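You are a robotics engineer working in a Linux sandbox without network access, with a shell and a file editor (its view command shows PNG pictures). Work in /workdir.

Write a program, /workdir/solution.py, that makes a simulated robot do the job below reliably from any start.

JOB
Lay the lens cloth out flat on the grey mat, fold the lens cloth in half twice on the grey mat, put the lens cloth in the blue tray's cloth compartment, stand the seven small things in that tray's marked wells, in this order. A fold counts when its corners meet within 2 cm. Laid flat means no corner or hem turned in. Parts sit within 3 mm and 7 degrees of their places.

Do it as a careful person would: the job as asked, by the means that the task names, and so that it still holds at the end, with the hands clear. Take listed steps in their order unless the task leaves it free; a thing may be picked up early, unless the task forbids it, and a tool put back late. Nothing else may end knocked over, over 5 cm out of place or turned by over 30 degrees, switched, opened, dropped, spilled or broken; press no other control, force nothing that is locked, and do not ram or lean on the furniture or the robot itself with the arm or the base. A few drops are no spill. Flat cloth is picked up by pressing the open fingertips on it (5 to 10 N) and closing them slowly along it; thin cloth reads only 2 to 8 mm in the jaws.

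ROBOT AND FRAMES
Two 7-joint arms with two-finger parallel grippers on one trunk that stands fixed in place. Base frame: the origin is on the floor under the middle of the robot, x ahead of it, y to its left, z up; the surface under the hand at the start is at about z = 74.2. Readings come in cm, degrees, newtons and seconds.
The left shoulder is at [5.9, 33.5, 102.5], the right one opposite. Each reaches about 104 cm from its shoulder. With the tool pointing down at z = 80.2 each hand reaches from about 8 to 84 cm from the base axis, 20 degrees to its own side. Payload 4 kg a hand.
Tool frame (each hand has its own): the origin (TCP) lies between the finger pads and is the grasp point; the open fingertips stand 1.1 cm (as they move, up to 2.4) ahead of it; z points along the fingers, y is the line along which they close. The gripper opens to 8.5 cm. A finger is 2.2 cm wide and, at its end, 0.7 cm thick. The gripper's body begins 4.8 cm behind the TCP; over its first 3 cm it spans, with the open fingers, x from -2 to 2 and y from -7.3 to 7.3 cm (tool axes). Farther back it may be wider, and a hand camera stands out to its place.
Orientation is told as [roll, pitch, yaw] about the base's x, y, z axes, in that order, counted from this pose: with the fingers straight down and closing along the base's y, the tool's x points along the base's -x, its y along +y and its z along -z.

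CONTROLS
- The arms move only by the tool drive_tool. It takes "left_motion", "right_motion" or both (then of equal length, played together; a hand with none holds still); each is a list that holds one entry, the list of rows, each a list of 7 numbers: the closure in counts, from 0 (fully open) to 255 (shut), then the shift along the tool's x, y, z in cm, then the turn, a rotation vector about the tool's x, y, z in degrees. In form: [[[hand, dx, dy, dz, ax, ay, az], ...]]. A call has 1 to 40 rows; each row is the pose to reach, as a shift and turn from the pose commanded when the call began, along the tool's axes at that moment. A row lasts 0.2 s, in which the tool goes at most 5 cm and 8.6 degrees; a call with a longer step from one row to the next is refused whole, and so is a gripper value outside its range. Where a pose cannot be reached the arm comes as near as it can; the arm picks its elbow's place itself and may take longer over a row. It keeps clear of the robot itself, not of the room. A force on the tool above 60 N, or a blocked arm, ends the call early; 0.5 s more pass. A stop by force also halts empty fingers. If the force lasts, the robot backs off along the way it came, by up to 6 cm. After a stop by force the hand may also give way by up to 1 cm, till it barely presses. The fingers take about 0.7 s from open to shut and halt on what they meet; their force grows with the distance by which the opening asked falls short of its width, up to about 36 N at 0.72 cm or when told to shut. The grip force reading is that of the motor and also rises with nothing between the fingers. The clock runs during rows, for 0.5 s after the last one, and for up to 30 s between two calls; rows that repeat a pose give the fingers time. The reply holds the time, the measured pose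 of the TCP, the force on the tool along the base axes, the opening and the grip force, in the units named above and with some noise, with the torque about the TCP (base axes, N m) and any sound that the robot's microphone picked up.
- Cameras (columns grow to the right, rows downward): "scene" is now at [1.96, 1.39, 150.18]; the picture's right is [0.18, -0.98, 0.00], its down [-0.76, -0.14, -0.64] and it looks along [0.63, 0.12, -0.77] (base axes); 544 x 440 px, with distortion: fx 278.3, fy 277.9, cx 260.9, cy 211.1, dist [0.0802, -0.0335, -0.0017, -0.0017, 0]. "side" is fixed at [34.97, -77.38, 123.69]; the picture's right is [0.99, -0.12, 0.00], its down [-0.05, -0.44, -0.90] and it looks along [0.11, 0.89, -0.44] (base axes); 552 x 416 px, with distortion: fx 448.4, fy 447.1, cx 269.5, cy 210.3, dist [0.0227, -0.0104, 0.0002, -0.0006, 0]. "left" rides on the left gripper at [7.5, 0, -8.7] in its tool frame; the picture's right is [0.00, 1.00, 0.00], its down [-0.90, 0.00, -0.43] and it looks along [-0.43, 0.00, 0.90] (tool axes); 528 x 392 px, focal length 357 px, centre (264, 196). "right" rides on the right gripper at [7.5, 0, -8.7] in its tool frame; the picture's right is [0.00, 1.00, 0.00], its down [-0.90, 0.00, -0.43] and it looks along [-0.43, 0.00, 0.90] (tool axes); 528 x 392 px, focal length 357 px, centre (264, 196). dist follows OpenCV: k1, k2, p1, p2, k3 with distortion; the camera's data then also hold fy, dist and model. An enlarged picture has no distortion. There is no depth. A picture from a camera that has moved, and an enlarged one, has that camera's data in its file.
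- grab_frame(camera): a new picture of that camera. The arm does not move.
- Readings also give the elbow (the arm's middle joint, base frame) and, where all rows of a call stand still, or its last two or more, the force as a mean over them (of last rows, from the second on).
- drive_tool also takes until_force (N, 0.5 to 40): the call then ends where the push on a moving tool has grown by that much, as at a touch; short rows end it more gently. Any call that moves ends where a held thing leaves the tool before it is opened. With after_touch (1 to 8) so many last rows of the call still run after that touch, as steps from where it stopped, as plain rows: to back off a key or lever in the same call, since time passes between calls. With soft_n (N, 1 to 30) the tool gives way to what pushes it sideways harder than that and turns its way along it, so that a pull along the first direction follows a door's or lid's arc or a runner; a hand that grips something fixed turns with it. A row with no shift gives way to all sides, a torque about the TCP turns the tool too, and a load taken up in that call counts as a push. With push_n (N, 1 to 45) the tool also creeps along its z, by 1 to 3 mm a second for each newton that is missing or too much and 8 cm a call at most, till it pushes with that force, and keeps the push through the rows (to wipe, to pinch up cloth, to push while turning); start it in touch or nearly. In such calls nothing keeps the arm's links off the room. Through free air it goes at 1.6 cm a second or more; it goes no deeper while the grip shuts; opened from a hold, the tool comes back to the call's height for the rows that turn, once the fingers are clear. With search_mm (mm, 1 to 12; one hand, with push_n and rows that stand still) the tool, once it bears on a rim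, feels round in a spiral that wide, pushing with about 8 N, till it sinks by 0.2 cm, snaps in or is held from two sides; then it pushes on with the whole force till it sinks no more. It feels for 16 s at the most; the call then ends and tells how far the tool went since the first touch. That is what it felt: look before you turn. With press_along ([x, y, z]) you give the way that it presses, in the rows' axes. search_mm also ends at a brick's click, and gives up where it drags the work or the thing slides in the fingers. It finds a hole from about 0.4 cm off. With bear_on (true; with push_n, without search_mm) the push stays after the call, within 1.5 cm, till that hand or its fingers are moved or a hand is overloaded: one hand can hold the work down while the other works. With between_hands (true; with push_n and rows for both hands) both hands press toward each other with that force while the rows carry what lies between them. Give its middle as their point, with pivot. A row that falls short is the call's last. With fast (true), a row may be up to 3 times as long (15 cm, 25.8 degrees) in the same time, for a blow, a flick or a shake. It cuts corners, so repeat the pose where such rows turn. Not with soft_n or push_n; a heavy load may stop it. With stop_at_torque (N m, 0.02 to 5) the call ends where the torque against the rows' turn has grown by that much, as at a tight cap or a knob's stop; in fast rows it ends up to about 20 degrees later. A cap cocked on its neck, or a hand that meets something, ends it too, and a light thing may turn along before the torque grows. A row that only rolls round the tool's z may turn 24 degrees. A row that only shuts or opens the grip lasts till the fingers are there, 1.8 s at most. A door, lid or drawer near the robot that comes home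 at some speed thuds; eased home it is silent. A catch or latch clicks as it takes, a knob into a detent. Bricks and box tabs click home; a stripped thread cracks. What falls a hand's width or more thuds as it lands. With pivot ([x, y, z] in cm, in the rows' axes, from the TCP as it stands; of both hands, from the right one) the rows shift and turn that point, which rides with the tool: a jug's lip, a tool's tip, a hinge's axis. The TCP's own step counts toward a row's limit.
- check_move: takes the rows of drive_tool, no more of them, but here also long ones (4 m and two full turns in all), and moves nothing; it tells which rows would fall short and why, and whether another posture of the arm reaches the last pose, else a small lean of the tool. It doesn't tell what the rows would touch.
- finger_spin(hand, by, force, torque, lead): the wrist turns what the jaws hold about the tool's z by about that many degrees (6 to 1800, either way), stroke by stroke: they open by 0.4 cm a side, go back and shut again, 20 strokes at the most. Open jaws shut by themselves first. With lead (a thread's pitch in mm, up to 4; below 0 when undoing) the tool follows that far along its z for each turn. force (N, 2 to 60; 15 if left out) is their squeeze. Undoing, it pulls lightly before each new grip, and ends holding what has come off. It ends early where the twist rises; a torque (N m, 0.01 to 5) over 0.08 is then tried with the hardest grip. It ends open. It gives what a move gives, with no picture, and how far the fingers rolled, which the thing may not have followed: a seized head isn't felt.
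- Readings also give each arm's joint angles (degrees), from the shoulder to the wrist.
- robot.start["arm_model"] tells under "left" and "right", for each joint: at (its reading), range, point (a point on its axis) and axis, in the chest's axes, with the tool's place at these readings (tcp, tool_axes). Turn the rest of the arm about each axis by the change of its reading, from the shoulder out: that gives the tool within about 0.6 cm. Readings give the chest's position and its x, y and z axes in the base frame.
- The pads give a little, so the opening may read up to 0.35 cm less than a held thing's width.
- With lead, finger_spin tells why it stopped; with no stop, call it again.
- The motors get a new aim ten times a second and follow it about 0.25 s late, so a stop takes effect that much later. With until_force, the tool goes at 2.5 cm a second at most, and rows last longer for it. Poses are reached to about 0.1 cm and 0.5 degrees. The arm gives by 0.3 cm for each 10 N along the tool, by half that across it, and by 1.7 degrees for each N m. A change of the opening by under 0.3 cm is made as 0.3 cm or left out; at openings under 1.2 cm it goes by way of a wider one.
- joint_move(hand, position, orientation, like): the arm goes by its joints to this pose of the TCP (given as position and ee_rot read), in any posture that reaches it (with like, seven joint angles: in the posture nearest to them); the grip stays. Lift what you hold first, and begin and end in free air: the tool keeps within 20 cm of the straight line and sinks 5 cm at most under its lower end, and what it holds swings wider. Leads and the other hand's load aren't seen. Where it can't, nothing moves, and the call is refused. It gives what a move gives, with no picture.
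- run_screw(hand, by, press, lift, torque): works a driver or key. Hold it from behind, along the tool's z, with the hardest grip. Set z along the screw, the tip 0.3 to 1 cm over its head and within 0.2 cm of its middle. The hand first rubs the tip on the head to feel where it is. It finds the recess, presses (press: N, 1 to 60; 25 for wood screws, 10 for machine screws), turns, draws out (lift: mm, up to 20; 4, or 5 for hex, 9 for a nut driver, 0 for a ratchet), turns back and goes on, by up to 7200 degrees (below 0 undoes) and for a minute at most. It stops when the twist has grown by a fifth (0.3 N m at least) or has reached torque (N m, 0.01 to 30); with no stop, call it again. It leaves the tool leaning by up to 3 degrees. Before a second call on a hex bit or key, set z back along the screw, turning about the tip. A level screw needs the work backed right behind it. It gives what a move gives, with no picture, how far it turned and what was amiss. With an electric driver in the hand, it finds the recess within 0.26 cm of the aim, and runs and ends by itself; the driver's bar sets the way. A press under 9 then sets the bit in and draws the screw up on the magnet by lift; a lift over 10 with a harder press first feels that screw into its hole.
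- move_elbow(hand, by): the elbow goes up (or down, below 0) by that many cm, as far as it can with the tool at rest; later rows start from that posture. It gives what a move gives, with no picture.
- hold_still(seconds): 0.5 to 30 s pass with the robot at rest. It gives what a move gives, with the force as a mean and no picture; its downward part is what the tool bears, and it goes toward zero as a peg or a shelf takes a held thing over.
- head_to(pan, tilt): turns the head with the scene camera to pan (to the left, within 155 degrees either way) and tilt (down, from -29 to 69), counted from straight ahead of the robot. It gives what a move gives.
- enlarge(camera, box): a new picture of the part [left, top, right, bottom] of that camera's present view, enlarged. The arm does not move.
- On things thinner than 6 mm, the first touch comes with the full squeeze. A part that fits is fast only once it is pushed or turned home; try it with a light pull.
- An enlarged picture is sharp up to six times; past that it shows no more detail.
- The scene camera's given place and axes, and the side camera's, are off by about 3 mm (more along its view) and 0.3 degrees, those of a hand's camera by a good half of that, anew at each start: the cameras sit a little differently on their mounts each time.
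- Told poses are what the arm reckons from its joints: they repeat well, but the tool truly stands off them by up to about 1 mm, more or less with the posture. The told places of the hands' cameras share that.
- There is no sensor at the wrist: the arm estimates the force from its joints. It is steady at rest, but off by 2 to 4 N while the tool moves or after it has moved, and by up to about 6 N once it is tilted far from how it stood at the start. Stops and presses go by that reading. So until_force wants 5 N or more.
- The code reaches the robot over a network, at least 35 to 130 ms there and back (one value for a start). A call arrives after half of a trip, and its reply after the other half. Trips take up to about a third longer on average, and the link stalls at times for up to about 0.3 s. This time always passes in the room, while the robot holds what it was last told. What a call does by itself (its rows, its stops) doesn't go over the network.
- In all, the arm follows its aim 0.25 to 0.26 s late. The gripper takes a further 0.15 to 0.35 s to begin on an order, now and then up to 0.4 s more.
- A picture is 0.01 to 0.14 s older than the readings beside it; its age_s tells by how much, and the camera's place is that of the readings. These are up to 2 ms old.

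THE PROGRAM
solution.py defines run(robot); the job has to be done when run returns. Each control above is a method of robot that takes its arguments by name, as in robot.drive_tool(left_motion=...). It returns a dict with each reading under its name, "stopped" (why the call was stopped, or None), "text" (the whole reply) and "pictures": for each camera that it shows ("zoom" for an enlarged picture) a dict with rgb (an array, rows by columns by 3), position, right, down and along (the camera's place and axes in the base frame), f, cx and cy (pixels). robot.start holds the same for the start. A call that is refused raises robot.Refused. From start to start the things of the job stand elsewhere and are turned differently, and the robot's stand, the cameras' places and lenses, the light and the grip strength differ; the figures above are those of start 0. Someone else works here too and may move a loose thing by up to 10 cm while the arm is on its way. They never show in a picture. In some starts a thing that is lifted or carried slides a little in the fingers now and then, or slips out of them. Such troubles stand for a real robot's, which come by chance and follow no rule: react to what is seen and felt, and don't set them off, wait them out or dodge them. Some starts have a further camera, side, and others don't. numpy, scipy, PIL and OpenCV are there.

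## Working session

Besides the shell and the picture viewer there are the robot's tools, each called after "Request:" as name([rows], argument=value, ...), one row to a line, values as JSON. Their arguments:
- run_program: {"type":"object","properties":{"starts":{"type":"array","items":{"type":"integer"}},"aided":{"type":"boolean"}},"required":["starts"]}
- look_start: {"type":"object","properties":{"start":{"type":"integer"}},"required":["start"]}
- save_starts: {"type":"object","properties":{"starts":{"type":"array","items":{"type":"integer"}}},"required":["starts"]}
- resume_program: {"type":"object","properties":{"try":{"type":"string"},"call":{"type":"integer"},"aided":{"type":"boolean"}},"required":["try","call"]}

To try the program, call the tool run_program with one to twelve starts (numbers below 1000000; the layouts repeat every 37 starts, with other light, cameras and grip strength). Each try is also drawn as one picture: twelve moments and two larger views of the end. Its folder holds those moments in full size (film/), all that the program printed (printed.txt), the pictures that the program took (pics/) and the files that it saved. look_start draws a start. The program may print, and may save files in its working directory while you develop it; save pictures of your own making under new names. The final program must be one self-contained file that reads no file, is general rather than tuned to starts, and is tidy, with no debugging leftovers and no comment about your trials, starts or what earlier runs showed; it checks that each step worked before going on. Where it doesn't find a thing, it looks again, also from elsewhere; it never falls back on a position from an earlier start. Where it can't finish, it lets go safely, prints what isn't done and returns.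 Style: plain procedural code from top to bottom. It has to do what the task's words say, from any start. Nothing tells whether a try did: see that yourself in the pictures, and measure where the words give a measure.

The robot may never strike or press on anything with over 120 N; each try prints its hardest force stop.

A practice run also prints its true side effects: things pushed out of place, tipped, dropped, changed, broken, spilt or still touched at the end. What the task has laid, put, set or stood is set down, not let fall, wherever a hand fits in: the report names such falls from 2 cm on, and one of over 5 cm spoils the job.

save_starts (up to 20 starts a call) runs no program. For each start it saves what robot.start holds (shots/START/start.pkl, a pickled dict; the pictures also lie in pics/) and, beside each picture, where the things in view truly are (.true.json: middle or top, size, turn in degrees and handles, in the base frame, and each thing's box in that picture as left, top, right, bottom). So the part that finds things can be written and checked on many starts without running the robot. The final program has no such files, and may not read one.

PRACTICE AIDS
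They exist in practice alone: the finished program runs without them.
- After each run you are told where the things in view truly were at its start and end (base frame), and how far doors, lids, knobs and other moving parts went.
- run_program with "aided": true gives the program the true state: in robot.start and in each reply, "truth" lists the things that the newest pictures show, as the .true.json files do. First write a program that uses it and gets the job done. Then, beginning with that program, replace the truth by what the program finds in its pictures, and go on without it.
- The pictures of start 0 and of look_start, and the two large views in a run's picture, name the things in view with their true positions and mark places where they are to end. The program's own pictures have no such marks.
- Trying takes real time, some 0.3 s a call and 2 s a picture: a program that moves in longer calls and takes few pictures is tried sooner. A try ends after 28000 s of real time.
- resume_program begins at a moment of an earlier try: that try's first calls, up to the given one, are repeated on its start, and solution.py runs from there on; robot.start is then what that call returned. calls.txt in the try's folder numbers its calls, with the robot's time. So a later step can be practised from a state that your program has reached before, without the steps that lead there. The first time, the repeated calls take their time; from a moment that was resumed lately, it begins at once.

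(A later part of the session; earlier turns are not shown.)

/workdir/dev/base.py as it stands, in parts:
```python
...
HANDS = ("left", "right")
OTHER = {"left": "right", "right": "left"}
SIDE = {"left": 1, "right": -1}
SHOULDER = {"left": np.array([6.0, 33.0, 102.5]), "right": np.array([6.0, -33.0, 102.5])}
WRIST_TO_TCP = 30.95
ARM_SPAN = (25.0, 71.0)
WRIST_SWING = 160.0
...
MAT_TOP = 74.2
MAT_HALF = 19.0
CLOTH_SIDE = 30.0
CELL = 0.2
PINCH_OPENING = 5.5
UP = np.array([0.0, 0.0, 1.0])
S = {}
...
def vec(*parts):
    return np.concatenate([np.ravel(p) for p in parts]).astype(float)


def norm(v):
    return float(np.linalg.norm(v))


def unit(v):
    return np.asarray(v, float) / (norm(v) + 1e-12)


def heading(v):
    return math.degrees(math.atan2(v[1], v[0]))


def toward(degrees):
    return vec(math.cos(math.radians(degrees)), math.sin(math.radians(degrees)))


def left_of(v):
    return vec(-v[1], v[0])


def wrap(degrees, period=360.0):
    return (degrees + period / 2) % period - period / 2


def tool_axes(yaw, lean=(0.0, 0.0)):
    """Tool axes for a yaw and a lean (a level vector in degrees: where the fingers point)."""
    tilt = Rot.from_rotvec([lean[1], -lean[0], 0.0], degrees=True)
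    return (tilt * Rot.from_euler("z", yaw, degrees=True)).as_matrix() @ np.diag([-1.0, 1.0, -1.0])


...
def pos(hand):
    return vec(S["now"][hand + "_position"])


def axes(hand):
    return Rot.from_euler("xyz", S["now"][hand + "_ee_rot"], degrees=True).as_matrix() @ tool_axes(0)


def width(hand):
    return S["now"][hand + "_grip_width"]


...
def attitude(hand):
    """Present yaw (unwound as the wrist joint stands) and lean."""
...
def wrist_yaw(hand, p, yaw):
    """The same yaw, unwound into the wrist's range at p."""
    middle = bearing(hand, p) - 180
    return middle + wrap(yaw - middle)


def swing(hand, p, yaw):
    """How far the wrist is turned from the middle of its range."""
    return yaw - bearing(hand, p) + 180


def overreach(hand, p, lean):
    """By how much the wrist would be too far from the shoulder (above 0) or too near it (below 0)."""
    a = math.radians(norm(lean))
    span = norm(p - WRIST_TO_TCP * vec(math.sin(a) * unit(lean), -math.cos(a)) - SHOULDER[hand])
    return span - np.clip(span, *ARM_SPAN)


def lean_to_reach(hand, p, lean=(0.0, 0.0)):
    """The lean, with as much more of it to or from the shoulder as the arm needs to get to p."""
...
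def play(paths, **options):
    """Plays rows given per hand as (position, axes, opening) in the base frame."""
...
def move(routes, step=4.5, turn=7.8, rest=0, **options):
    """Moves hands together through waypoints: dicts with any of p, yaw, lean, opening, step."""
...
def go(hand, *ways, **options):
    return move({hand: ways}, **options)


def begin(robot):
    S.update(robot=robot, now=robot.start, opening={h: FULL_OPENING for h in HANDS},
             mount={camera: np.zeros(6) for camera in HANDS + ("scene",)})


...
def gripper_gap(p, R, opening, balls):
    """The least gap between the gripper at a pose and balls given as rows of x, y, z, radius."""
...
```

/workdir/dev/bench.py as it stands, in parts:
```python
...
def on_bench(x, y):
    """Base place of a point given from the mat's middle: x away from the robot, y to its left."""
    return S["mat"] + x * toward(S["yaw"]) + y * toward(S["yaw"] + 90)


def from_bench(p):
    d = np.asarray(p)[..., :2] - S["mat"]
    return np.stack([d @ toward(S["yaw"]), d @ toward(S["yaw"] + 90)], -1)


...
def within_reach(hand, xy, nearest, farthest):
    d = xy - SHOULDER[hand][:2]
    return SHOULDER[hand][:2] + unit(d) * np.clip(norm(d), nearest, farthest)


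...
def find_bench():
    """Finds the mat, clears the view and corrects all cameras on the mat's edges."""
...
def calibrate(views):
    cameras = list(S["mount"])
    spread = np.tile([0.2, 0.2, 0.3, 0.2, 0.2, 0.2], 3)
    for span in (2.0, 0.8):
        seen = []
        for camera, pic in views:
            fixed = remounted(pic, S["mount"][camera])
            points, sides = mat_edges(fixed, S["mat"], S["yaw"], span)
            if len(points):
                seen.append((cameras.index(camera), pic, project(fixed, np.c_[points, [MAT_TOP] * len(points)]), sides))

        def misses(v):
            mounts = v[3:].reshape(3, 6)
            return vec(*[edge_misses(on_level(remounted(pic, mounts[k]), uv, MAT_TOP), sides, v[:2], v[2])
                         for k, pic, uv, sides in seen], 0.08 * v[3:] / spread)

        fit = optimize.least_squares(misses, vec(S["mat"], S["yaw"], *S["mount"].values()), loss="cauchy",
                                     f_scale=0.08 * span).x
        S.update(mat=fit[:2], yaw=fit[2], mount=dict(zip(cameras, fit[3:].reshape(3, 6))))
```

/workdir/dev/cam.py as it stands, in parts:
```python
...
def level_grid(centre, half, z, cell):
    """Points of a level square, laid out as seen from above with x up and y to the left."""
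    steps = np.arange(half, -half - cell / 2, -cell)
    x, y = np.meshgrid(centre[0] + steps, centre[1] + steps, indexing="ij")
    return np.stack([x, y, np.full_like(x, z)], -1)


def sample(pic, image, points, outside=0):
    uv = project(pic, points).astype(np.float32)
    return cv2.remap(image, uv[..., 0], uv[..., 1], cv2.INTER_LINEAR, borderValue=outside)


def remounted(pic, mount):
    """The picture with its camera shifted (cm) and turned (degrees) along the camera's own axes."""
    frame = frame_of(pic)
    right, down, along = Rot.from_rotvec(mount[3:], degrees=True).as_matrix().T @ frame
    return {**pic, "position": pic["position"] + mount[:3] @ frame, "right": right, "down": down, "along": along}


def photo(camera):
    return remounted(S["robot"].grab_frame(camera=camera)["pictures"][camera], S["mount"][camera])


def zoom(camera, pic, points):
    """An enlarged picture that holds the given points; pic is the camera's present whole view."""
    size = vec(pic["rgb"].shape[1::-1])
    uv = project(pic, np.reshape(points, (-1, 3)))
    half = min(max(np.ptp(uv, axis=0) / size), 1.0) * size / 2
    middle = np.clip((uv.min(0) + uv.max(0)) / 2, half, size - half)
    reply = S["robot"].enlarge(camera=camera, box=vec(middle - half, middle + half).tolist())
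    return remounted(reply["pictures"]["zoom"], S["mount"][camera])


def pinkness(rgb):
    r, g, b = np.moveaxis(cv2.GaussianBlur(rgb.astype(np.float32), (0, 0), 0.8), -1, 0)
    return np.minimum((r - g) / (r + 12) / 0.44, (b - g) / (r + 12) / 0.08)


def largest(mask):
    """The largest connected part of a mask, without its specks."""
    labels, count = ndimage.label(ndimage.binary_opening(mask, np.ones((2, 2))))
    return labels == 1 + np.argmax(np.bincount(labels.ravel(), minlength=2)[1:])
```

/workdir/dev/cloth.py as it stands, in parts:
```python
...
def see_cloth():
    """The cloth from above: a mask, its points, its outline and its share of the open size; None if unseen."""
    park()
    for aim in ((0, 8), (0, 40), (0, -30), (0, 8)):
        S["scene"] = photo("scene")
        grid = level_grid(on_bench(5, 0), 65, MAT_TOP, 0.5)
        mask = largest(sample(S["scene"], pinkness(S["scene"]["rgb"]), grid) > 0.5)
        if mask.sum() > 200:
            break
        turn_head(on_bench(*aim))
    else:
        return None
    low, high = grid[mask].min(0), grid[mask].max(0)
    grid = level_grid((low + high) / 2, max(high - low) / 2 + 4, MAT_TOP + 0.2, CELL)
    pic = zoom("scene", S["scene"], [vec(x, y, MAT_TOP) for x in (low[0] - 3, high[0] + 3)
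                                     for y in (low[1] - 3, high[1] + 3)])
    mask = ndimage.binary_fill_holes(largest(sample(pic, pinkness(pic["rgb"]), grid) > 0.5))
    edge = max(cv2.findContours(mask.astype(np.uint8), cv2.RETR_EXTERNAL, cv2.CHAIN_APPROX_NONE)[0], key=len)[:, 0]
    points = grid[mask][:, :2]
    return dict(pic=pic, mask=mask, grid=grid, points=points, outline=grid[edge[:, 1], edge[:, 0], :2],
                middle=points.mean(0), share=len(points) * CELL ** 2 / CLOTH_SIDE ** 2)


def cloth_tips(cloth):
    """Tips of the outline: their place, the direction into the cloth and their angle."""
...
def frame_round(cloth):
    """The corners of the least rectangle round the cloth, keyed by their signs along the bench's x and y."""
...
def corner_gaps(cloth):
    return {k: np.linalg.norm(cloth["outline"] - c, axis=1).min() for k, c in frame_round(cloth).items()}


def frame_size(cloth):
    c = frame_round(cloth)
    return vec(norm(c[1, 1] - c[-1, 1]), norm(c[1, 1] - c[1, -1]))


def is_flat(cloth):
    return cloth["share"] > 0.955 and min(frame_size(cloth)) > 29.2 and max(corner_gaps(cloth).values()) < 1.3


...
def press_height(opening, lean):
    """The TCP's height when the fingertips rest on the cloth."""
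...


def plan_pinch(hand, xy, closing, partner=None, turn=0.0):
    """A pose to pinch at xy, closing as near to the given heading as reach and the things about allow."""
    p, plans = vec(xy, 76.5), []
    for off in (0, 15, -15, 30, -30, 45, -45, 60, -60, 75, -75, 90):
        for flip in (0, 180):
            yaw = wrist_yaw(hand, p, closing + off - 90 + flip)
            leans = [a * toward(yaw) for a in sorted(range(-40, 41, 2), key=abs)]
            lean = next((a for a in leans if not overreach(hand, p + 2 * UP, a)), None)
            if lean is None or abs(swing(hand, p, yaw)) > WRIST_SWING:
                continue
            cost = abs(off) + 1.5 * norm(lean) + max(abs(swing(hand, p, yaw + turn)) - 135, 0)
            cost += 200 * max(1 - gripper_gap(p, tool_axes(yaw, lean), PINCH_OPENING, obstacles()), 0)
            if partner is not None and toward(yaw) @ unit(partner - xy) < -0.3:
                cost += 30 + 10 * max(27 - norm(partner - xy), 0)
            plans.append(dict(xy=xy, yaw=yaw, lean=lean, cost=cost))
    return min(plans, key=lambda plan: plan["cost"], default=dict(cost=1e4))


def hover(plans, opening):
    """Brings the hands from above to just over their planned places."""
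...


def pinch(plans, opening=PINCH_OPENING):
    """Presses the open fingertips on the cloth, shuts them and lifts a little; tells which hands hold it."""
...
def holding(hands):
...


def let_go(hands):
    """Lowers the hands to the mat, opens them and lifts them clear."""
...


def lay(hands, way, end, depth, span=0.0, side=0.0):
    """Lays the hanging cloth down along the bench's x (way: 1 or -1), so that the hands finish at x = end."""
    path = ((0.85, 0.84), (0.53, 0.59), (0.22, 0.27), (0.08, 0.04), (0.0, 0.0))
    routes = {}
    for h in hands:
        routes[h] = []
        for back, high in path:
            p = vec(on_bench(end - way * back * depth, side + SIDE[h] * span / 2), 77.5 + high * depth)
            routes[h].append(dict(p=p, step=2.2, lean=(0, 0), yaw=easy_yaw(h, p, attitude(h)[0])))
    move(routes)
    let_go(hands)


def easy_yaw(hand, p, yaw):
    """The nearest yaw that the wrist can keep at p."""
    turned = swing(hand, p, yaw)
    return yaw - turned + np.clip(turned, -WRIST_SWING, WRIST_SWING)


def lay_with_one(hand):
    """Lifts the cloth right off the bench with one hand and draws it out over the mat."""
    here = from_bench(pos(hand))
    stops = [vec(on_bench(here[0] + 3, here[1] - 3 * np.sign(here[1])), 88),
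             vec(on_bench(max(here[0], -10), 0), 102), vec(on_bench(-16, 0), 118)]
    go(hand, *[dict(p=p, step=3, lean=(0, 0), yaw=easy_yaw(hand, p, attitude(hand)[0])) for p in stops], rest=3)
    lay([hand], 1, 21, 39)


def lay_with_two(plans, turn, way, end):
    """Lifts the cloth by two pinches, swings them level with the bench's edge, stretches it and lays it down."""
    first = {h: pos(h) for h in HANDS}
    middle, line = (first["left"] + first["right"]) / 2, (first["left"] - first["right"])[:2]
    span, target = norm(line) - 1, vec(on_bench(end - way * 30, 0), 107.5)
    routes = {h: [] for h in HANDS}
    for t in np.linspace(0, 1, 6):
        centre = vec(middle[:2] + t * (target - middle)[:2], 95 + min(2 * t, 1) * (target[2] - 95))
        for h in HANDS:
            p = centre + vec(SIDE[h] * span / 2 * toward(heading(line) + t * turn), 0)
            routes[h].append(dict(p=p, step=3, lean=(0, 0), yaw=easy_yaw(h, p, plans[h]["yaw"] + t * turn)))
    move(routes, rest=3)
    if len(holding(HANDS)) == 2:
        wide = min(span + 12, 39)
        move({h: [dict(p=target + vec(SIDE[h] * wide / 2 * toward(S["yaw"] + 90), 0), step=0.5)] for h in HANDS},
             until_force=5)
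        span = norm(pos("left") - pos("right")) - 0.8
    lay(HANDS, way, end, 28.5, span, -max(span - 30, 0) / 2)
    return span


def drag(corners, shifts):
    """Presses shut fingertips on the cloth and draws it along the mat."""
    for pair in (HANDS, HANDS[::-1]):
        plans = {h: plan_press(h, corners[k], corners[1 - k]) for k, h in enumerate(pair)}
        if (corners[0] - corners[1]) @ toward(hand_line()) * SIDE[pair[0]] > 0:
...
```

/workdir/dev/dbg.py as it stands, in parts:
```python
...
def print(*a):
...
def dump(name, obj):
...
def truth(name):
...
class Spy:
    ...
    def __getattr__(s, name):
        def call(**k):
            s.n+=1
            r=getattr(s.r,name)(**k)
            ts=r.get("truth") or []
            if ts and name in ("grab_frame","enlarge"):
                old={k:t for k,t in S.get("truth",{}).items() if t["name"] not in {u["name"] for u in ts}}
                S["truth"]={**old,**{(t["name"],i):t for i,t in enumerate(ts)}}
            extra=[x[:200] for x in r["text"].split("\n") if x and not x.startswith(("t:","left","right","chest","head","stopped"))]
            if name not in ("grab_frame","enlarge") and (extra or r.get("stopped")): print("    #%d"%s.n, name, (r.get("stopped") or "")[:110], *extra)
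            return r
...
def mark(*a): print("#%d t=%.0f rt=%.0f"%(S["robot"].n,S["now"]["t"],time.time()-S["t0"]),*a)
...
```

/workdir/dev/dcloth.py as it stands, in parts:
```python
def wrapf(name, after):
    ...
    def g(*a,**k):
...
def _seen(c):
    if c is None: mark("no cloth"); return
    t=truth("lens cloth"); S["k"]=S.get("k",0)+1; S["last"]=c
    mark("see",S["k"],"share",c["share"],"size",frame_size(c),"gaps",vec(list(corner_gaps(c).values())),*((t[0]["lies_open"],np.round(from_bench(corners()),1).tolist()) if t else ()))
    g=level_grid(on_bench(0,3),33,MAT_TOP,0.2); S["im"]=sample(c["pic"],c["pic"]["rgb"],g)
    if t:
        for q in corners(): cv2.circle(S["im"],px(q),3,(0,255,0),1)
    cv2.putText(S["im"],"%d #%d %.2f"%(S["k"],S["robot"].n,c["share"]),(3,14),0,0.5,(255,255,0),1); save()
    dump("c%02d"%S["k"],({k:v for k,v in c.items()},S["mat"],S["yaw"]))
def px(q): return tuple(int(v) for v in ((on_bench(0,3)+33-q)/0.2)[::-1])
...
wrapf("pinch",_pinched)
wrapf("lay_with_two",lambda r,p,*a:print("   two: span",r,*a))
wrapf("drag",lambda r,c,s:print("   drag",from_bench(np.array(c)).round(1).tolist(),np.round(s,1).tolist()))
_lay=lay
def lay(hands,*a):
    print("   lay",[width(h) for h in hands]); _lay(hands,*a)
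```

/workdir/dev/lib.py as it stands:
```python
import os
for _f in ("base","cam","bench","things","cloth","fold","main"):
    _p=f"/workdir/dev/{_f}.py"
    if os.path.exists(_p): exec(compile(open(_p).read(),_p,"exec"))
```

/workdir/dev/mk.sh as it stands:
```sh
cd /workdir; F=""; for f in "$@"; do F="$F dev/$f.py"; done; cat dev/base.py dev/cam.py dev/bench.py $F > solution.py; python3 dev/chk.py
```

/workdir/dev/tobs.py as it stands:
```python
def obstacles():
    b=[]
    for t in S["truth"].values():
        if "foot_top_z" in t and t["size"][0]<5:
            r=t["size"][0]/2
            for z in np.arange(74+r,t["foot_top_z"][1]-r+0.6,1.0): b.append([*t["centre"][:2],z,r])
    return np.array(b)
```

View /tmp/a.png

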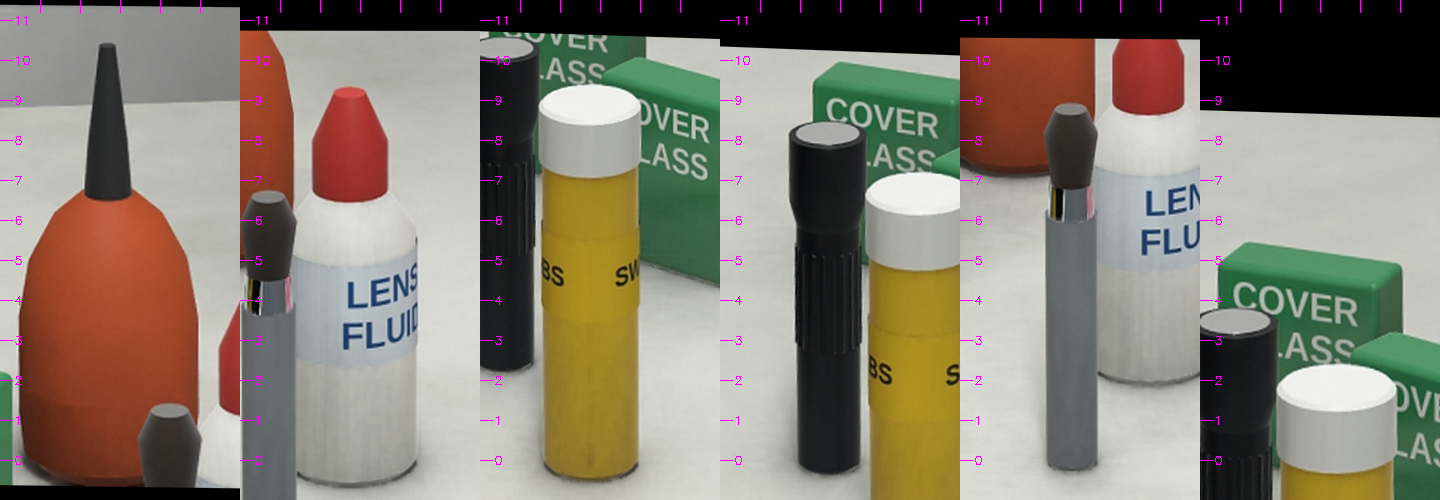

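```bash
cd /workdir; python3 - <<'E'
import sys,pickle,glob; sys.path.insert(0,'dev')
from lib import *
np.set_printoptions(precision=2,suppress=True,linewidth=200)
for s in (0,6,13,16,20,22,28):
    views,mat,yaw=pickle.load(open(f'runs/025_start{s}/views.pkl','rb')); S.update(mat=mat,yaw=yaw); line=[]
    for cam,p in [views[i] for i in (0,1,2,5,6,8)]:
        def col(g):
            v=sample(p,p['rgb'].astype(np.float32),g,(np.nan,)*3).reshape(-1,3); v=v[np.isfinite(v).all(1)]; return v
        m=np.median(col(level_grid(mat,17,74.2,0.5)),axis=0)
        t=col(level_grid(mat,22,74.2,0.5)); t=t[t.sum(1)>np.percentile(t.sum(1),88)].mean(0)
        line.append(f"{cam[0]} {m.round()} {t/m}")
    print(s,' '.join(line))
E
```

```text
0 s [91. 94. 96.] [2.28 2.18 2.01] l [111. 119. 125.] [2.07 1.97 1.83] l [118. 127. 133.] [2.12 1.99 1.89] r [117. 125. 130.] [1.94 1.84 1.72] r [ 93. 100. 103.] [2.22 2.11 1.97] r [114. 122. 126.] [1.72 1.63 1.52]
6 s [104. 103. 105.] [2.24 2.17 2.01] l [92. 88. 85.] [2.16 2.09 1.94] l [98. 93. 90.] [2.48 2.4  2.22] r [110. 106. 104.] [2.14 2.08 1.93] r [96. 92. 90.] [2.13 2.07 1.91] r [106. 102. 100.] [1.93 1.88 1.75]
13 s [106. 109. 108.] [2.19 2.13 2.01] l [102.  97.  91.] [2.08 2.02 1.88] l [104.  99.  93.] [2.23 2.17 2.02] r [89. 90. 88.] [2.05 1.96 1.83] r [89. 89. 86.] [1.88 1.82 1.7 ] r [79. 80. 78.] [2.3  2.22 2.06]
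16 s [117. 118. 112.] [2.16 2.14 2.01] l [87. 83. 80.] [2.21 2.14 1.98] l [96. 91. 87.] [2.14 2.07 1.92] r [100. 102.  98.] [2.1  2.02 1.88] r [97. 98. 95.] [1.89 1.82 1.7 ] r [85. 86. 84.] [2.22 2.13 1.97]
20 s [96. 96. 94.] [2.27 2.19 2.04] l [91. 90. 87.] [2.14 2.06 1.91] l [89. 87. 84.] [2.36 2.28 2.12] r [90. 93. 93.] [2.14 2.05 1.9 ] r [82. 83. 83.] [2.37 2.29 2.11] r [89. 91. 91.] [1.92 1.85 1.71]
22 s [92. 95. 96.] [2.3  2.2  2.03] l [72. 78. 77.] [2.24 2.13 1.97] l [81. 87. 86.] [2.4  2.29 2.12] r [89. 96. 97.] [2.22 2.12 1.95] r [81. 86. 88.] [2.15 2.06 1.9 ] r [73. 78. 80.] [2.27 2.16 1.98]
28 s [89. 93. 97.] [2.31 2.21 2.03] l [74. 76. 78.] [2.31 2.22 2.05] l [73. 75. 77.] [2.19 2.1  1.94] r [88. 94. 99.] [2.06 1.97 1.8 ] r [81. 86. 90.] [2.39 2.29 2.1 ] r [89. 95. 99.] [1.95 1.86 1.71]
```

```bash
cd /workdir; python3 - <<'E'
s=open('dev/cam.py').read()
s=s.replace('''def photo(camera):
    return remounted(S["robot"].grab_frame(camera=camera)["pictures"][camera], S["mount"][camera])
''','''def corrected(pic, camera):
    """The picture with its camera's true place and with "tone": its colours as shares of the table's white."""
    return {**remounted(pic, S["mount"][camera]), "tone": (pic["rgb"] / S["white"][camera]).astype(np.float32)}


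def photo(camera):
    return corrected(S["robot"].grab_frame(camera=camera)["pictures"][camera], camera)
''')
s=s.replace('''return remounted(reply["pictures"]["zoom"], S["mount"][camera])''','''return corrected(reply["pictures"]["zoom"], camera)''')
a=s.index('def pinkness'); b=s.index('def largest')
s=s[:a]+'''def pinkness(pic):
    r, g, b = np.moveaxis(cv2.GaussianBlur(pic["tone"], (0, 0), 0.8), -1, 0)
    return np.minimum((r - g) / 0.34, (b - g) / 0.11) / (r + 0.05)


'''+s[b:]
open('dev/cam.py','w').write(s)

s=open('dev/base.py').read()
s=s.replace('''             mount={camera: np.zeros(6) for camera in HANDS + ("scene",)})''','''             mount={camera: np.zeros(6) for camera in CAMERAS}, white={camera: 200.0 for camera in CAMERAS})''')
s=s.replace('OTHER = {','CAMERAS = ("left", "right", "scene")\nOTHER = {',1)
s=s.replace('''def overreach(hand, p, lean):
    """By how much the wrist would be too far from the shoulder (above 0) or too near it (below 0)."""
    a = math.radians(norm(lean))
    span = norm(p - WRIST_TO_TCP * vec(math.sin(a) * unit(lean), -math.cos(a)) - SHOULDER[hand])
''','''def wrist_place(p, lean):
    a = math.radians(norm(lean))
    return p - WRIST_TO_TCP * vec(math.sin(a) * unit(lean), -math.cos(a))


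def arm_points(hand, p, lean):
    """Points along the forearm and the hand, with the elbow up."""
    wrist = wrist_place(p, lean_to_reach(hand, p, lean))
    out, span = unit(wrist - SHOULDER[hand]), norm(wrist - SHOULDER[hand])
    along = (UPPER_ARM ** 2 - FOREARM ** 2 + span ** 2) / (2 * span)
    elbow = SHOULDER[hand] + along * out + math.sqrt(max(UPPER_ARM ** 2 - along ** 2, 0)) * unit(UP - out[2] * out)
    return np.r_[np.linspace(elbow, wrist, 8), np.linspace(wrist, 0.75 * p + 0.25 * wrist, 8)]


def arms_apart(plans):
    """The least distance between the two arms' middle lines at their planned places on the bench."""
    a, b = (arm_points(h, vec(plans[h]["xy"], 76.5), plans[h]["lean"]) for h in HANDS)
    return np.linalg.norm(a[:, None] - b, axis=-1).min()


def overreach(hand, p, lean):
    """By how much the wrist would be too far from the shoulder (above 0) or too near it (below 0)."""
    span = norm(wrist_place(p, lean) - SHOULDER[hand])
''')
s=s.replace("WRIST_TO_TCP = 30.95","UPPER_ARM, FOREARM, WRIST_TO_TCP = 42.08, 31.43, 30.95")
open('dev/base.py','w').write(s)

s=open('dev/bench.py').read()
s=s.replace('''    move(routes)


def turn_head''','''    if move(routes):
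        for h in 2 * list(routes):
            go(h, dict(p=vec(within_reach(h, pos(h)[:2], 30, norm(pos(h) - SHOULDER[h]) - 12), pos(h)[2] + 4)))
            go(h, routes[h][1])


def turn_head''')
s=s.replace('''    cameras = list(S["mount"])
''','''    for camera, pic in views[::-1]:
        tones = sample(pic, pic["rgb"].astype(np.float32), level_grid(S["mat"], 17, MAT_TOP, 0.5), (np.nan,) * 3)
        S["white"][camera] = np.nanmedian(tones, axis=(0, 1)) * WHITE_OVER_MAT
''').replace("cameras.index(camera)","CAMERAS.index(camera)").replace("zip(cameras, fit","zip(CAMERAS, fit")
open('dev/bench.py','w').write(s)
s=open('dev/base.py').read()
s=s.replace("CLOTH_SIDE = 30.0\n","WHITE_OVER_MAT = np.array([2.22, 2.14, 1.99])\nCLOTH_SIDE = 30.0\n")
open('dev/base.py','w').write(s)

s=open('dev/cloth.py').read()
s=s.replace('pinkness(S["scene"]["rgb"])','pinkness(S["scene"])').replace('pinkness(pic["rgb"])','pinkness(pic)')
a=s.index('def lay(hands')
s=s[:a]+'''def easy_yaw(hand, p, yaw):
    """The nearest yaw that the wrist can keep at p."""
    turned = swing(hand, p, yaw)
    return yaw - turned + np.clip(turned, -WRIST_SWING, WRIST_SWING)


def lay(ends, way, path):
    """Lays the hanging cloth down along way; path holds (distance short of each hand's end, height) pairs."""
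    def stop(h, back, z):
        p = vec(ends[h] - back * way, z)
        return dict(p=p, step=2.5, lean=(0, 0), yaw=easy_yaw(h, p, attitude(h)[0]))

    move({h: [stop(h, *path[0])] for h in ends}, rest=3)
    move({h: [stop(h, *point) for point in path[1:]] for h in ends})
    let_go(ends)


def lay_with_one(hand):
    """Lifts the cloth right off the bench with one hand and draws it out slantwise over the mat."""
    here = from_bench(pos(hand))
    stops = [vec(on_bench(here[0] + 2, here[1] - 4 * np.sign(here[1])), 88), vec(on_bench(0.7 * here[0], 0), 106)]
    go(hand, *[dict(p=p, step=3, lean=(0, 0), yaw=easy_yaw(hand, p, attitude(hand)[0])) for p in stops])
    way = toward(S["yaw"] + 50)
    lay({hand: S["mat"] + 17 * way}, way, ((42, 118), (40, 110), (31, 99), (19, 88), (8, 80), (0, 77.5)))
    return -way


def lay_with_two(plans, turn, way, end):
    """Lifts the cloth by two pinches, swings them square to the bench, stretches it and lays it down."""
    middle, line = (pos("left") + pos("right"))[:2] / 2, (pos("left") - pos("right"))[:2]
    span, across = norm(line) - 1, toward(S["yaw"] + 90)
    routes = {h: [] for h in HANDS}
    for t in np.linspace(0, 1, 6):
        for h in HANDS:
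            xy = middle + t * (S["mat"] - middle) + SIDE[h] * span / 2 * toward(heading(line) + t * turn)
            p = vec(xy, 97 + 11 * min(2 * t, 1))
            routes[h].append(dict(p=p, step=3, lean=(0, 0), yaw=easy_yaw(h, p, plans[h]["yaw"] + t * turn)))
    move(routes, rest=2)
    if len(holding(HANDS)) == 2:
        move({h: [dict(p=vec(S["mat"] + SIDE[h] * min(span + 12, 35) / 2 * across, 108), step=0.5)] for h in HANDS},
             until_force=5)
        span = norm(pos("left") - pos("right")) - 0.6
    ends = {h: on_bench(way * end, SIDE[h] * min(span, 32) / 2) for h in HANDS}
    lay(ends, way * toward(S["yaw"]), ((38, 105), (36, 100), (27, 92), (16, 84), (7, 79), (0, 77.5)))
    return -way * toward(S["yaw"])


def plan_press(hand, xy, partner, shift):
    """A pose to press shut fingertips on the cloth at xy and to draw them along by shift."""
    places = [vec(xy, 76.7), vec(xy + shift, 76.7)]

    def cost(yaw):
        gap = min(gripper_gap(p, tool_axes(yaw, lean_to_reach(hand, p)), 0, obstacles()) for p in places)
        turned = max(abs(swing(hand, p, yaw)) for p in places)
        return abs(wrap(yaw - heading(partner - xy))) + 200 * max(1 - gap, 0) + 9 * max(turned - 150, 0)

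    yaw = min((wrist_yaw(hand, places[0], heading(partner - xy) + off) for off in range(-90, 91, 30)), key=cost)
    lean = max((lean_to_reach(hand, p + 2 * UP) for p in places), key=norm)
    return dict(xy=xy - 2.4 * np.radians(lean), yaw=yaw, lean=lean, shift=shift, cost=cost(yaw) + 2 * norm(lean))


def drag(spots, shifts):
    """Presses both hands' shut fingertips on the cloth and draws it along the mat."""
    options = [{h: plan_press(h, spots[k], spots[1 - k], shifts[k]) for k, h in enumerate(pair)}
               for pair in (HANDS, HANDS[::-1])]
    plans = min(options, key=lambda plans: sum(p["cost"] for p in plans.values()) + 30 * max(21 - arms_apart(plans), 0))
    hover(plans, 0)
    for h in HANDS:
        go(h, dict(p=pos(h) - 4 * UP, step=0.5), until_force=5)
    move({h: [dict(p=pos(h) - 0.1 * UP), dict(p=pos(h) + vec(plan["shift"], -0.1), step=1)] for h, plan in plans.items()})
    move({h: [dict(p=pos(h) + 10 * UP)] for h in HANDS})


def drag_side(cloth, side, least):
    """Draws one side (a sign along the bench's x or y) outward to its place on the mat, and by least at any rate."""
    frame = frame_round(cloth)
    keys = [k for k in frame if np.dot(k, side) > 0]
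    spots = [spot_inside(cloth, frame[k], 1.2) for k in keys]
    out = np.mean([from_bench(frame[k]) @ side for k in keys])
    reach = min(max(CLOTH_SIDE / 2, out + least), MAT_HALF + 2)
    goals = [on_bench(*(reach * vec(side) + (CLOTH_SIDE / 2 + 0.2) * (vec(k) - side))) for k in keys]
    shifts = [goal - frame[k] for k, goal in zip(keys, goals)]
    line = unit(spots[0] - spots[1])
    sideways = (shifts[0] + shifts[1]) / 2 @ line
    drag(spots, [s - (sideways - np.clip(sideways, -0.3 * least, 0.3 * least)) * line for s in shifts])


def spot_inside(cloth, corner, margin):
    """The point nearest to corner that lies that far inside the outline."""
    inner = cloth["grid"][ndimage.distance_transform_edt(cloth["mask"]) * CELL > margin][:, :2]
    return inner[np.argmin(np.linalg.norm(inner - corner, axis=1))]


# ---------------------------------------------------------------- the cloth: laying it out flat

def plan_two(cloth, trailing, attempt):
    """The best two tips to take, one of them on the side that trailed: the ends of a hem if one shows."""
    tips, options = cloth_tips(cloth), []
    last = (cloth["outline"] @ trailing).max()
    for a in tips:
        for b in tips:
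            line = a["p"] - b["p"]
            length, turn = norm(line), wrap(S["yaw"] + 90 - heading(line))
            behind = sorted(last - t["p"] @ trailing for t in (a, b))
            if length < 21 or abs(turn) > 68 or behind[0] > 5:
                continue
            body = left_of(unit(line)) * np.sign((cloth["middle"] - a["p"]) @ left_of(line))
            bulge = -((cloth["outline"] - a["p"]) @ body).min()
            hem = bulge < 3.5 and length < 33
            plans = {}
            for h, tip, other in (("left", a, b), ("right", b, a)):
                layered = cloth["share"] < 0.62 and tip["angle"] > 65 and length > 25 and hem
                xy = tip["p"] + ((5.2 if layered else 3.1) + (0, 0.6, -0.4)[attempt % 3]) * tip["inward"]
                closing = heading(body) + (0 if hem else 45) + (0, 0, 90)[attempt % 3]
                plans[h] = plan_pinch(h, xy, closing, other["p"], turn)
            cost = sum(plan["cost"] for plan in plans.values()) / 8
            if cost > 30 or arms_apart(plans) < 16 or norm(plans["left"]["xy"] - plans["right"]["xy"]) < 16:
                continue
            cost += (a["angle"] + b["angle"]) / 20 + behind[1] / 2 + (abs(length - 30) - 20 if hem else 30 - length)
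            way = -1 if hem and toward(heading(body) + turn) @ toward(S["yaw"]) > 0 else 1
            options.append(dict(plans=plans, turn=turn, way=way, end=18 if hem else 12, cost=cost))
    return min(options, key=lambda option: option["cost"], default=None)


def plan_one(cloth, pull, attempt):
    """A hand and a pinch near the end of the cloth that lies farthest along pull."""
    options = []
    for tip in cloth_tips(cloth):
        for inset in (3.2, 4.5, 6.5):
            xy = tip["p"] + (inset + attempt % 3 * 0.6) * tip["inward"]
            for h in S["hands"]:
                plan = plan_pinch(h, xy, heading(tip["inward"]) + (45, -45, 90)[attempt % 3])
                cost = plan["cost"] / 8 + inset - (tip["p"] - cloth["middle"]) @ pull + tip["angle"] / 20
                options.append((cost + norm(xy - SHOULDER[h][:2]) / 10, h, plan))
    return min(options, key=lambda option: option[0])[1:]


def smooth_out(cloth, trailing):
    """Draws a nearly open cloth to one side after the other, which rolls out what is tucked under."""
    side = vec(np.sign(trailing @ toward(S["yaw"])) or 1, 0)
    for _ in range(6):
        local = np.array([from_bench(c) for c in frame_round(cloth).values()])
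        short = CLOTH_SIDE - 0.3 - frame_size(cloth)
        if is_flat(cloth):
            if abs(local).max() < MAT_HALF - 1.5:
                return cloth
            off = local.mean(0)
            side = -np.sign(off) * (abs(off) == abs(off).max())
        elif short[1] > max(short[0], 0.6) + 0.3:
            side = vec(0, -side[1] or -np.sign(local[:, 1].mean()))
        elif side[1]:
            side = vec(-np.sign(local[:, 0].mean()), 0)
        before = cloth["share"]
        drag_side(cloth, side, 2 * max(abs(side) @ short, 0) + 2.5)
        cloth = see_cloth()
        if cloth is None or cloth["share"] < min(before + 0.02, 0.9):
            break
        side = -side if side[0] else side
    return cloth


def lay_flat():
    """Works the cloth open until it lies flat and square on the mat; gives its last view, or None."""
    trailing, misses = -toward(S["yaw"]), 0
    cloth = see_cloth()
    for _ in range(20):
        if cloth and cloth["share"] > 0.72 and max(frame_size(cloth)) < 32 and not misses:
            cloth = smooth_out(cloth, trailing)
        if cloth is None or is_flat(cloth):
            return cloth
        on_mat = abs(from_bench(cloth["middle"])[1]) < 15
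        two = on_mat and (plan_two(cloth, trailing, misses) or cloth["share"] > 0.6 and plan_two(cloth, -trailing, misses))
        plans = two["plans"] if two else dict([plan_one(cloth, trailing if on_mat else unit(S["mat"] - cloth["middle"]), misses)])
        if len(pinch(plans)) < len(plans):
            misses += 1
            let_go(plans)
        else:
            misses = 0
            trailing = lay_with_two(plans, two["turn"], two["way"], two["end"]) if two else lay_with_one(*plans)
        cloth = see_cloth()
    return None
'''
s=s.replace('''            cost += 200 * max(1 - gripper_gap(p, tool_axes(yaw, lean), PINCH_OPENING, obstacles()), 0)
''','''            cost += 200 * max(1 - gripper_gap(p, tool_axes(yaw, lean), PINCH_OPENING, obstacles()), 0)
            cost += 100 * max(-21.3 - from_bench(xy)[0], 0)
''')
s=s.replace('return cloth["share"] > 0.955 and min(frame_size(cloth)) > 29.2 and max(corner_gaps(cloth).values()) < 1.3','return cloth["share"] > 0.945 and min(frame_size(cloth)) > 29.1 and max(corner_gaps(cloth).values()) < 1.3')
open('dev/cloth.py','w').write(s)
E
cat > dev/fold.py <<'E'


# ---------------------------------------------------------------- the cloth: folding it

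def side_middle(frame, side):
    return np.mean([c for k, c in frame.items() if np.dot(k, side) > 0], axis=0)


def fold_once(cloth):
    """Lifts the cloth by the middles of its side hems and lays it down doubled, with the fold nearest."""
    frame = frame_round(cloth)
    across = unit(side_middle(frame, (0, 1)) - side_middle(frame, (0, -1)))
    spots = {h: side_middle(frame, (0, SIDE[h])) - 2 * SIDE[h] * across for h in HANDS}
    plans = {h: plan_pinch(h, spots[h], heading(across) + 90, spots[OTHER[h]]) for h in HANDS}
    if len(pinch(plans)) < 2:
        let_go(HANDS)
        return False
    move({h: [dict(p=vec(spots[h], 91), step=2)] for h in HANDS})
    spine = np.clip(36 - norm(S["mat"]), -16, -7)
    ends = {h: on_bench(spine + 2.5, SIDE[h] * norm(spots[h] - spots[OTHER[h]]) / 2) for h in HANDS}
    lay(ends, -toward(S["yaw"]), ((19.5, 91), (17, 87.7), (11, 82.7), (6, 78.7), (0, 77.3)))
    return True


def fold_again(cloth):
    """Lifts the doubled cloth by the middles of its fold and its open edge and lays it down in four."""
    frame = frame_round(cloth)
    spine, edge = side_middle(frame, (-1, 0)), side_middle(frame, (1, 0))
    out = unit(edge - spine)
    far = "right" if S["mat"][1] < 0 else "left"
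    near = OTHER[far]
    spots, leans = {near: spine + 1.3 * out, far: edge - 1.4 * out}, {near: 12 * out, far: -12 * out}
    plans = {h: dict(xy=spots[h], lean=leans[h], yaw=wrist_yaw(h, spots[h], heading(leans[h]))) for h in HANDS}
    move({h: [dict(p=vec(spots[h] - leans[h] / 2, 96), yaw=plans[h]["yaw"], lean=leans[h], opening=6)] for h in HANDS})
    move({h: [dict(p=vec(spots[h], 78.5)), dict(p=vec(spots[h], press_height(6, leans[h]) + 0.1), step=1)] for h in HANDS})
    play({h: [(pos(h), axes(h), g) for g in (6, 6, 6, 6, 0)] for h in HANDS}, push_n=8)
    for shift, up, lean, up2, lean2 in ((0.5, 4, 0, 0.5, -25), (1, 10, -3, 5, -30), (0, 14, 12, 14, -12)):
        move({near: [dict(p=vec(spots[near] + shift * out, 76.85 + up), lean=lean * out, step=1.5)],
              far: [dict(p=vec(spots[far], 76.85 + up2), lean=lean2 * out, step=1.5)]}, rest=2)
    hung()
    way = -left_of(out)
    move({h: [dict(p=vec(spots[h] + s * way, 76.85 + z), step=1.5) for s, z in ((-10, 14), (-7, 11), (-1, 6), (3, 2), (8, 0.8))]
          for h in HANDS})
    move({h: [dict(opening=6)] for h in HANDS}, rest=4)
    move({h: [dict(p=pos(h) + vec(-leans[h] / 3, 10))] for h in HANDS})
E
cat >> dev/dbg.py <<'E'
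class Late(Exception): pass
CAP=1100
def late():
    if time.time()-S["t0"]>CAP: raise Late()
E
python3 - <<'E'
s=open('/workdir/dev/dbg.py').read()
s=s.replace('''            if name not in ("grab_frame","enlarge") and (extra or r.get("stopped")):''','''            extra=[x for x in extra if not x.startswith("stops so far")]
            if name not in ("grab_frame","enlarge") and (extra or r.get("stopped")) and "as much as was asked" not in (r.get("stopped") or ""):''')
open('/workdir/dev/dbg.py','w').write(s)
s=open('/workdir/dev/dcloth.py').read()
s=s.replace('''wrapf("lay_with_two",lambda r,p,*a:print("   two: span",r,*a))\n''','''wrapf("lay_with_two",lambda r,p,*a:print("   two:",*a))\n''')
s=s.replace('''print("   lay",[width(h) for h in hands]); _lay(hands,*a)''','''print("   lay",[width(h) for h in hands],norm(pos("left")-pos("right"))); _lay(hands,*a)''')
s=s.replace('''    dump("c%02d"%S["k"],({k:v for k,v in c.items()},S["mat"],S["yaw"]))''','''    dump("c%02d"%S["k"],({k:v for k,v in c["pic"].items() if k!="tone"},S["white"]["scene"],S["mat"],S["yaw"],t)); late()''')
s+='''
def spread():
    c=np.array(truth("lens cloth")[0]["own_corners"]); return vec([norm(c[i]-c[j]) for i,j in ((0,1),(1,2),(2,3),(3,0),(0,2),(1,3))])
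def hung():
    p=zoom("scene",S["scene"],[vec(pos(h)[:2]+d,z) for h in HANDS for z in (73,93) for d in (vec(0,8),vec(0,-8))])
    cv2.imwrite("h%02d.png"%S["k"],p["rgb"][...,::-1]); print("   hung",[width(h) for h in HANDS],truth("lens cloth")[0]["own_corners"])
'''
open('/workdir/dev/dcloth.py','w').write(s)
s=open('/workdir/dev/tobs.py').read()
s=s.replace("    return np.array(b)","    b+=[[*on_bench(x,-22.4),76.6,0.8] for x in np.arange(-16.5,14,1.0)]\n    return np.array(b)")
open('/workdir/dev/tobs.py','w').write(s)
E
cat > dev/s3.py <<'E'
def run(robot):
    begin(robot)
    if not find_bench(): return
    try:
        c=lay_flat(); mark("FLAT",c is not None)
        if not c: return
        fold_once(c); c=see_cloth(); mark("FOLD1",spread())
        fold_again(c); c=see_cloth(); mark("FOLD2",spread())
    except Late: mark("late")
E
sh dev/mk.sh cloth fold dbg dcloth tobs s3; cat > dev/replay.py <<'E'
import sys,pickle,time,glob; sys.path.insert(0,'/workdir/dev')
import lib
from lib import *
def load(f):
    o=pickle.load(open(f,'rb'))
    if len(o)==3:
        c,mat,yaw=o; S.update(mat=mat,yaw=yaw,hands=list(HANDS)); return c
    pic,white,mat,yaw,t=o; S.update(mat=mat,yaw=yaw,hands=list(HANDS)); pic['tone']=(pic['rgb']/white).astype(np.float32)
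    lib.park=lambda:None; lib.photo=lambda c:pic; lib.zoom=lambda *a:pic
    c=see_cloth(); c['truth']=t; return c
lib.obstacles=lambda:np.array([[*on_bench(x,-22.4),76.6,0.8] for x in np.arange(-16.5,14,1.0)])
E
python3 - <<'E'
exec(open('/workdir/dev/replay.py').read())
for s,ks in ((3,(3,4,5,6)),(28,(3,4,7)),(6,(3,5,6)),(26,(3,)),(20,(3,4))):
    for k in ks:
        c=load(f'/workdir/runs/026_start{s}/c{k:02d}.pkl'); t=time.time(); r=plan_two(c,vec(-1,0),0)
        print(s,k,r and ([from_bench(p['xy']).round() for p in r['plans'].values()],round(r['turn']),r['way'],r['end'],round(r['cost']),round(arms_apart(r['plans']))),round(time.time()-t,1))
lib.drag=lambda s,sh:print(np.round(from_bench(np.array(s)),1),np.round(sh,1),[[round(plan_press(h,s[k],s[1-k],sh[k])['cost']) for h in HANDS] for k in (0,1)])
c=load('/workdir/runs/026_start3/c07.pkl'); drag_side(c,vec(1,0),7); drag_side(c,vec(0,1),3)
E
```

```text
lines 911
3 3 ([array([14., 12.]), array([ 0., -1.])], 50, -1, 18, 4, 18) 0.2
3 4 ([array([-5.,  9.]), array([ -5., -13.])], 1, -1, 18, -6, 22) 0.3
3 5 ([array([-6.,  9.]), array([ -1., -13.])], -12, -1, 18, -5, 23) 0.3
3 6 ([array([-8., 17.]), array([-10.,  -8.])], 5, -1, 18, -8, 25) 0.4
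28 3 ([array([14., 12.]), array([ 0., -1.])], 45, -1, 18, 6, 18) 0.2
28 4 ([array([16., 10.]), array([ 1., -6.])], 36, -1, 18, 4, 20) 0.2
28 7 ([array([-6.,  8.]), array([  2., -11.])], -21, -1, 18, 1, 20) 0.2
6 3 ([array([3., 1.]), array([ 15., -17.])], -29, -1, 18, 7, 23) 0.2
6 5 ([array([14., 14.]), array([11., -4.])], 17, -1, 18, 12, 20) 0.1
6 6 ([array([8., 2.]), array([ 15., -18.])], -32, -1, 18, 6, 23) 0.1
26 3 ([array([ 8., 11.]), array([ 6., -8.])], -2, -1, 18, -2, 19) 0.2
20 3 ([array([-0.,  3.]), array([ 13., -11.])], -41, -1, 18, 5, 17) 0.2
20 4 ([array([1., 7.]), array([ 16., -12.])], -39, 1, 12, 21, 22) 0.2
[[  6.1  11.6]
 [  3.9 -14.2]] [[7.6 1.8]
 [9.1 1. ]] [[0, 5], [28, 0]]
[[  6.1  11.6]
 [-20.1  12.6]] [[1.9 4. ]
 [0.1 2.5]] [[0, 0], [0, 0]]
```

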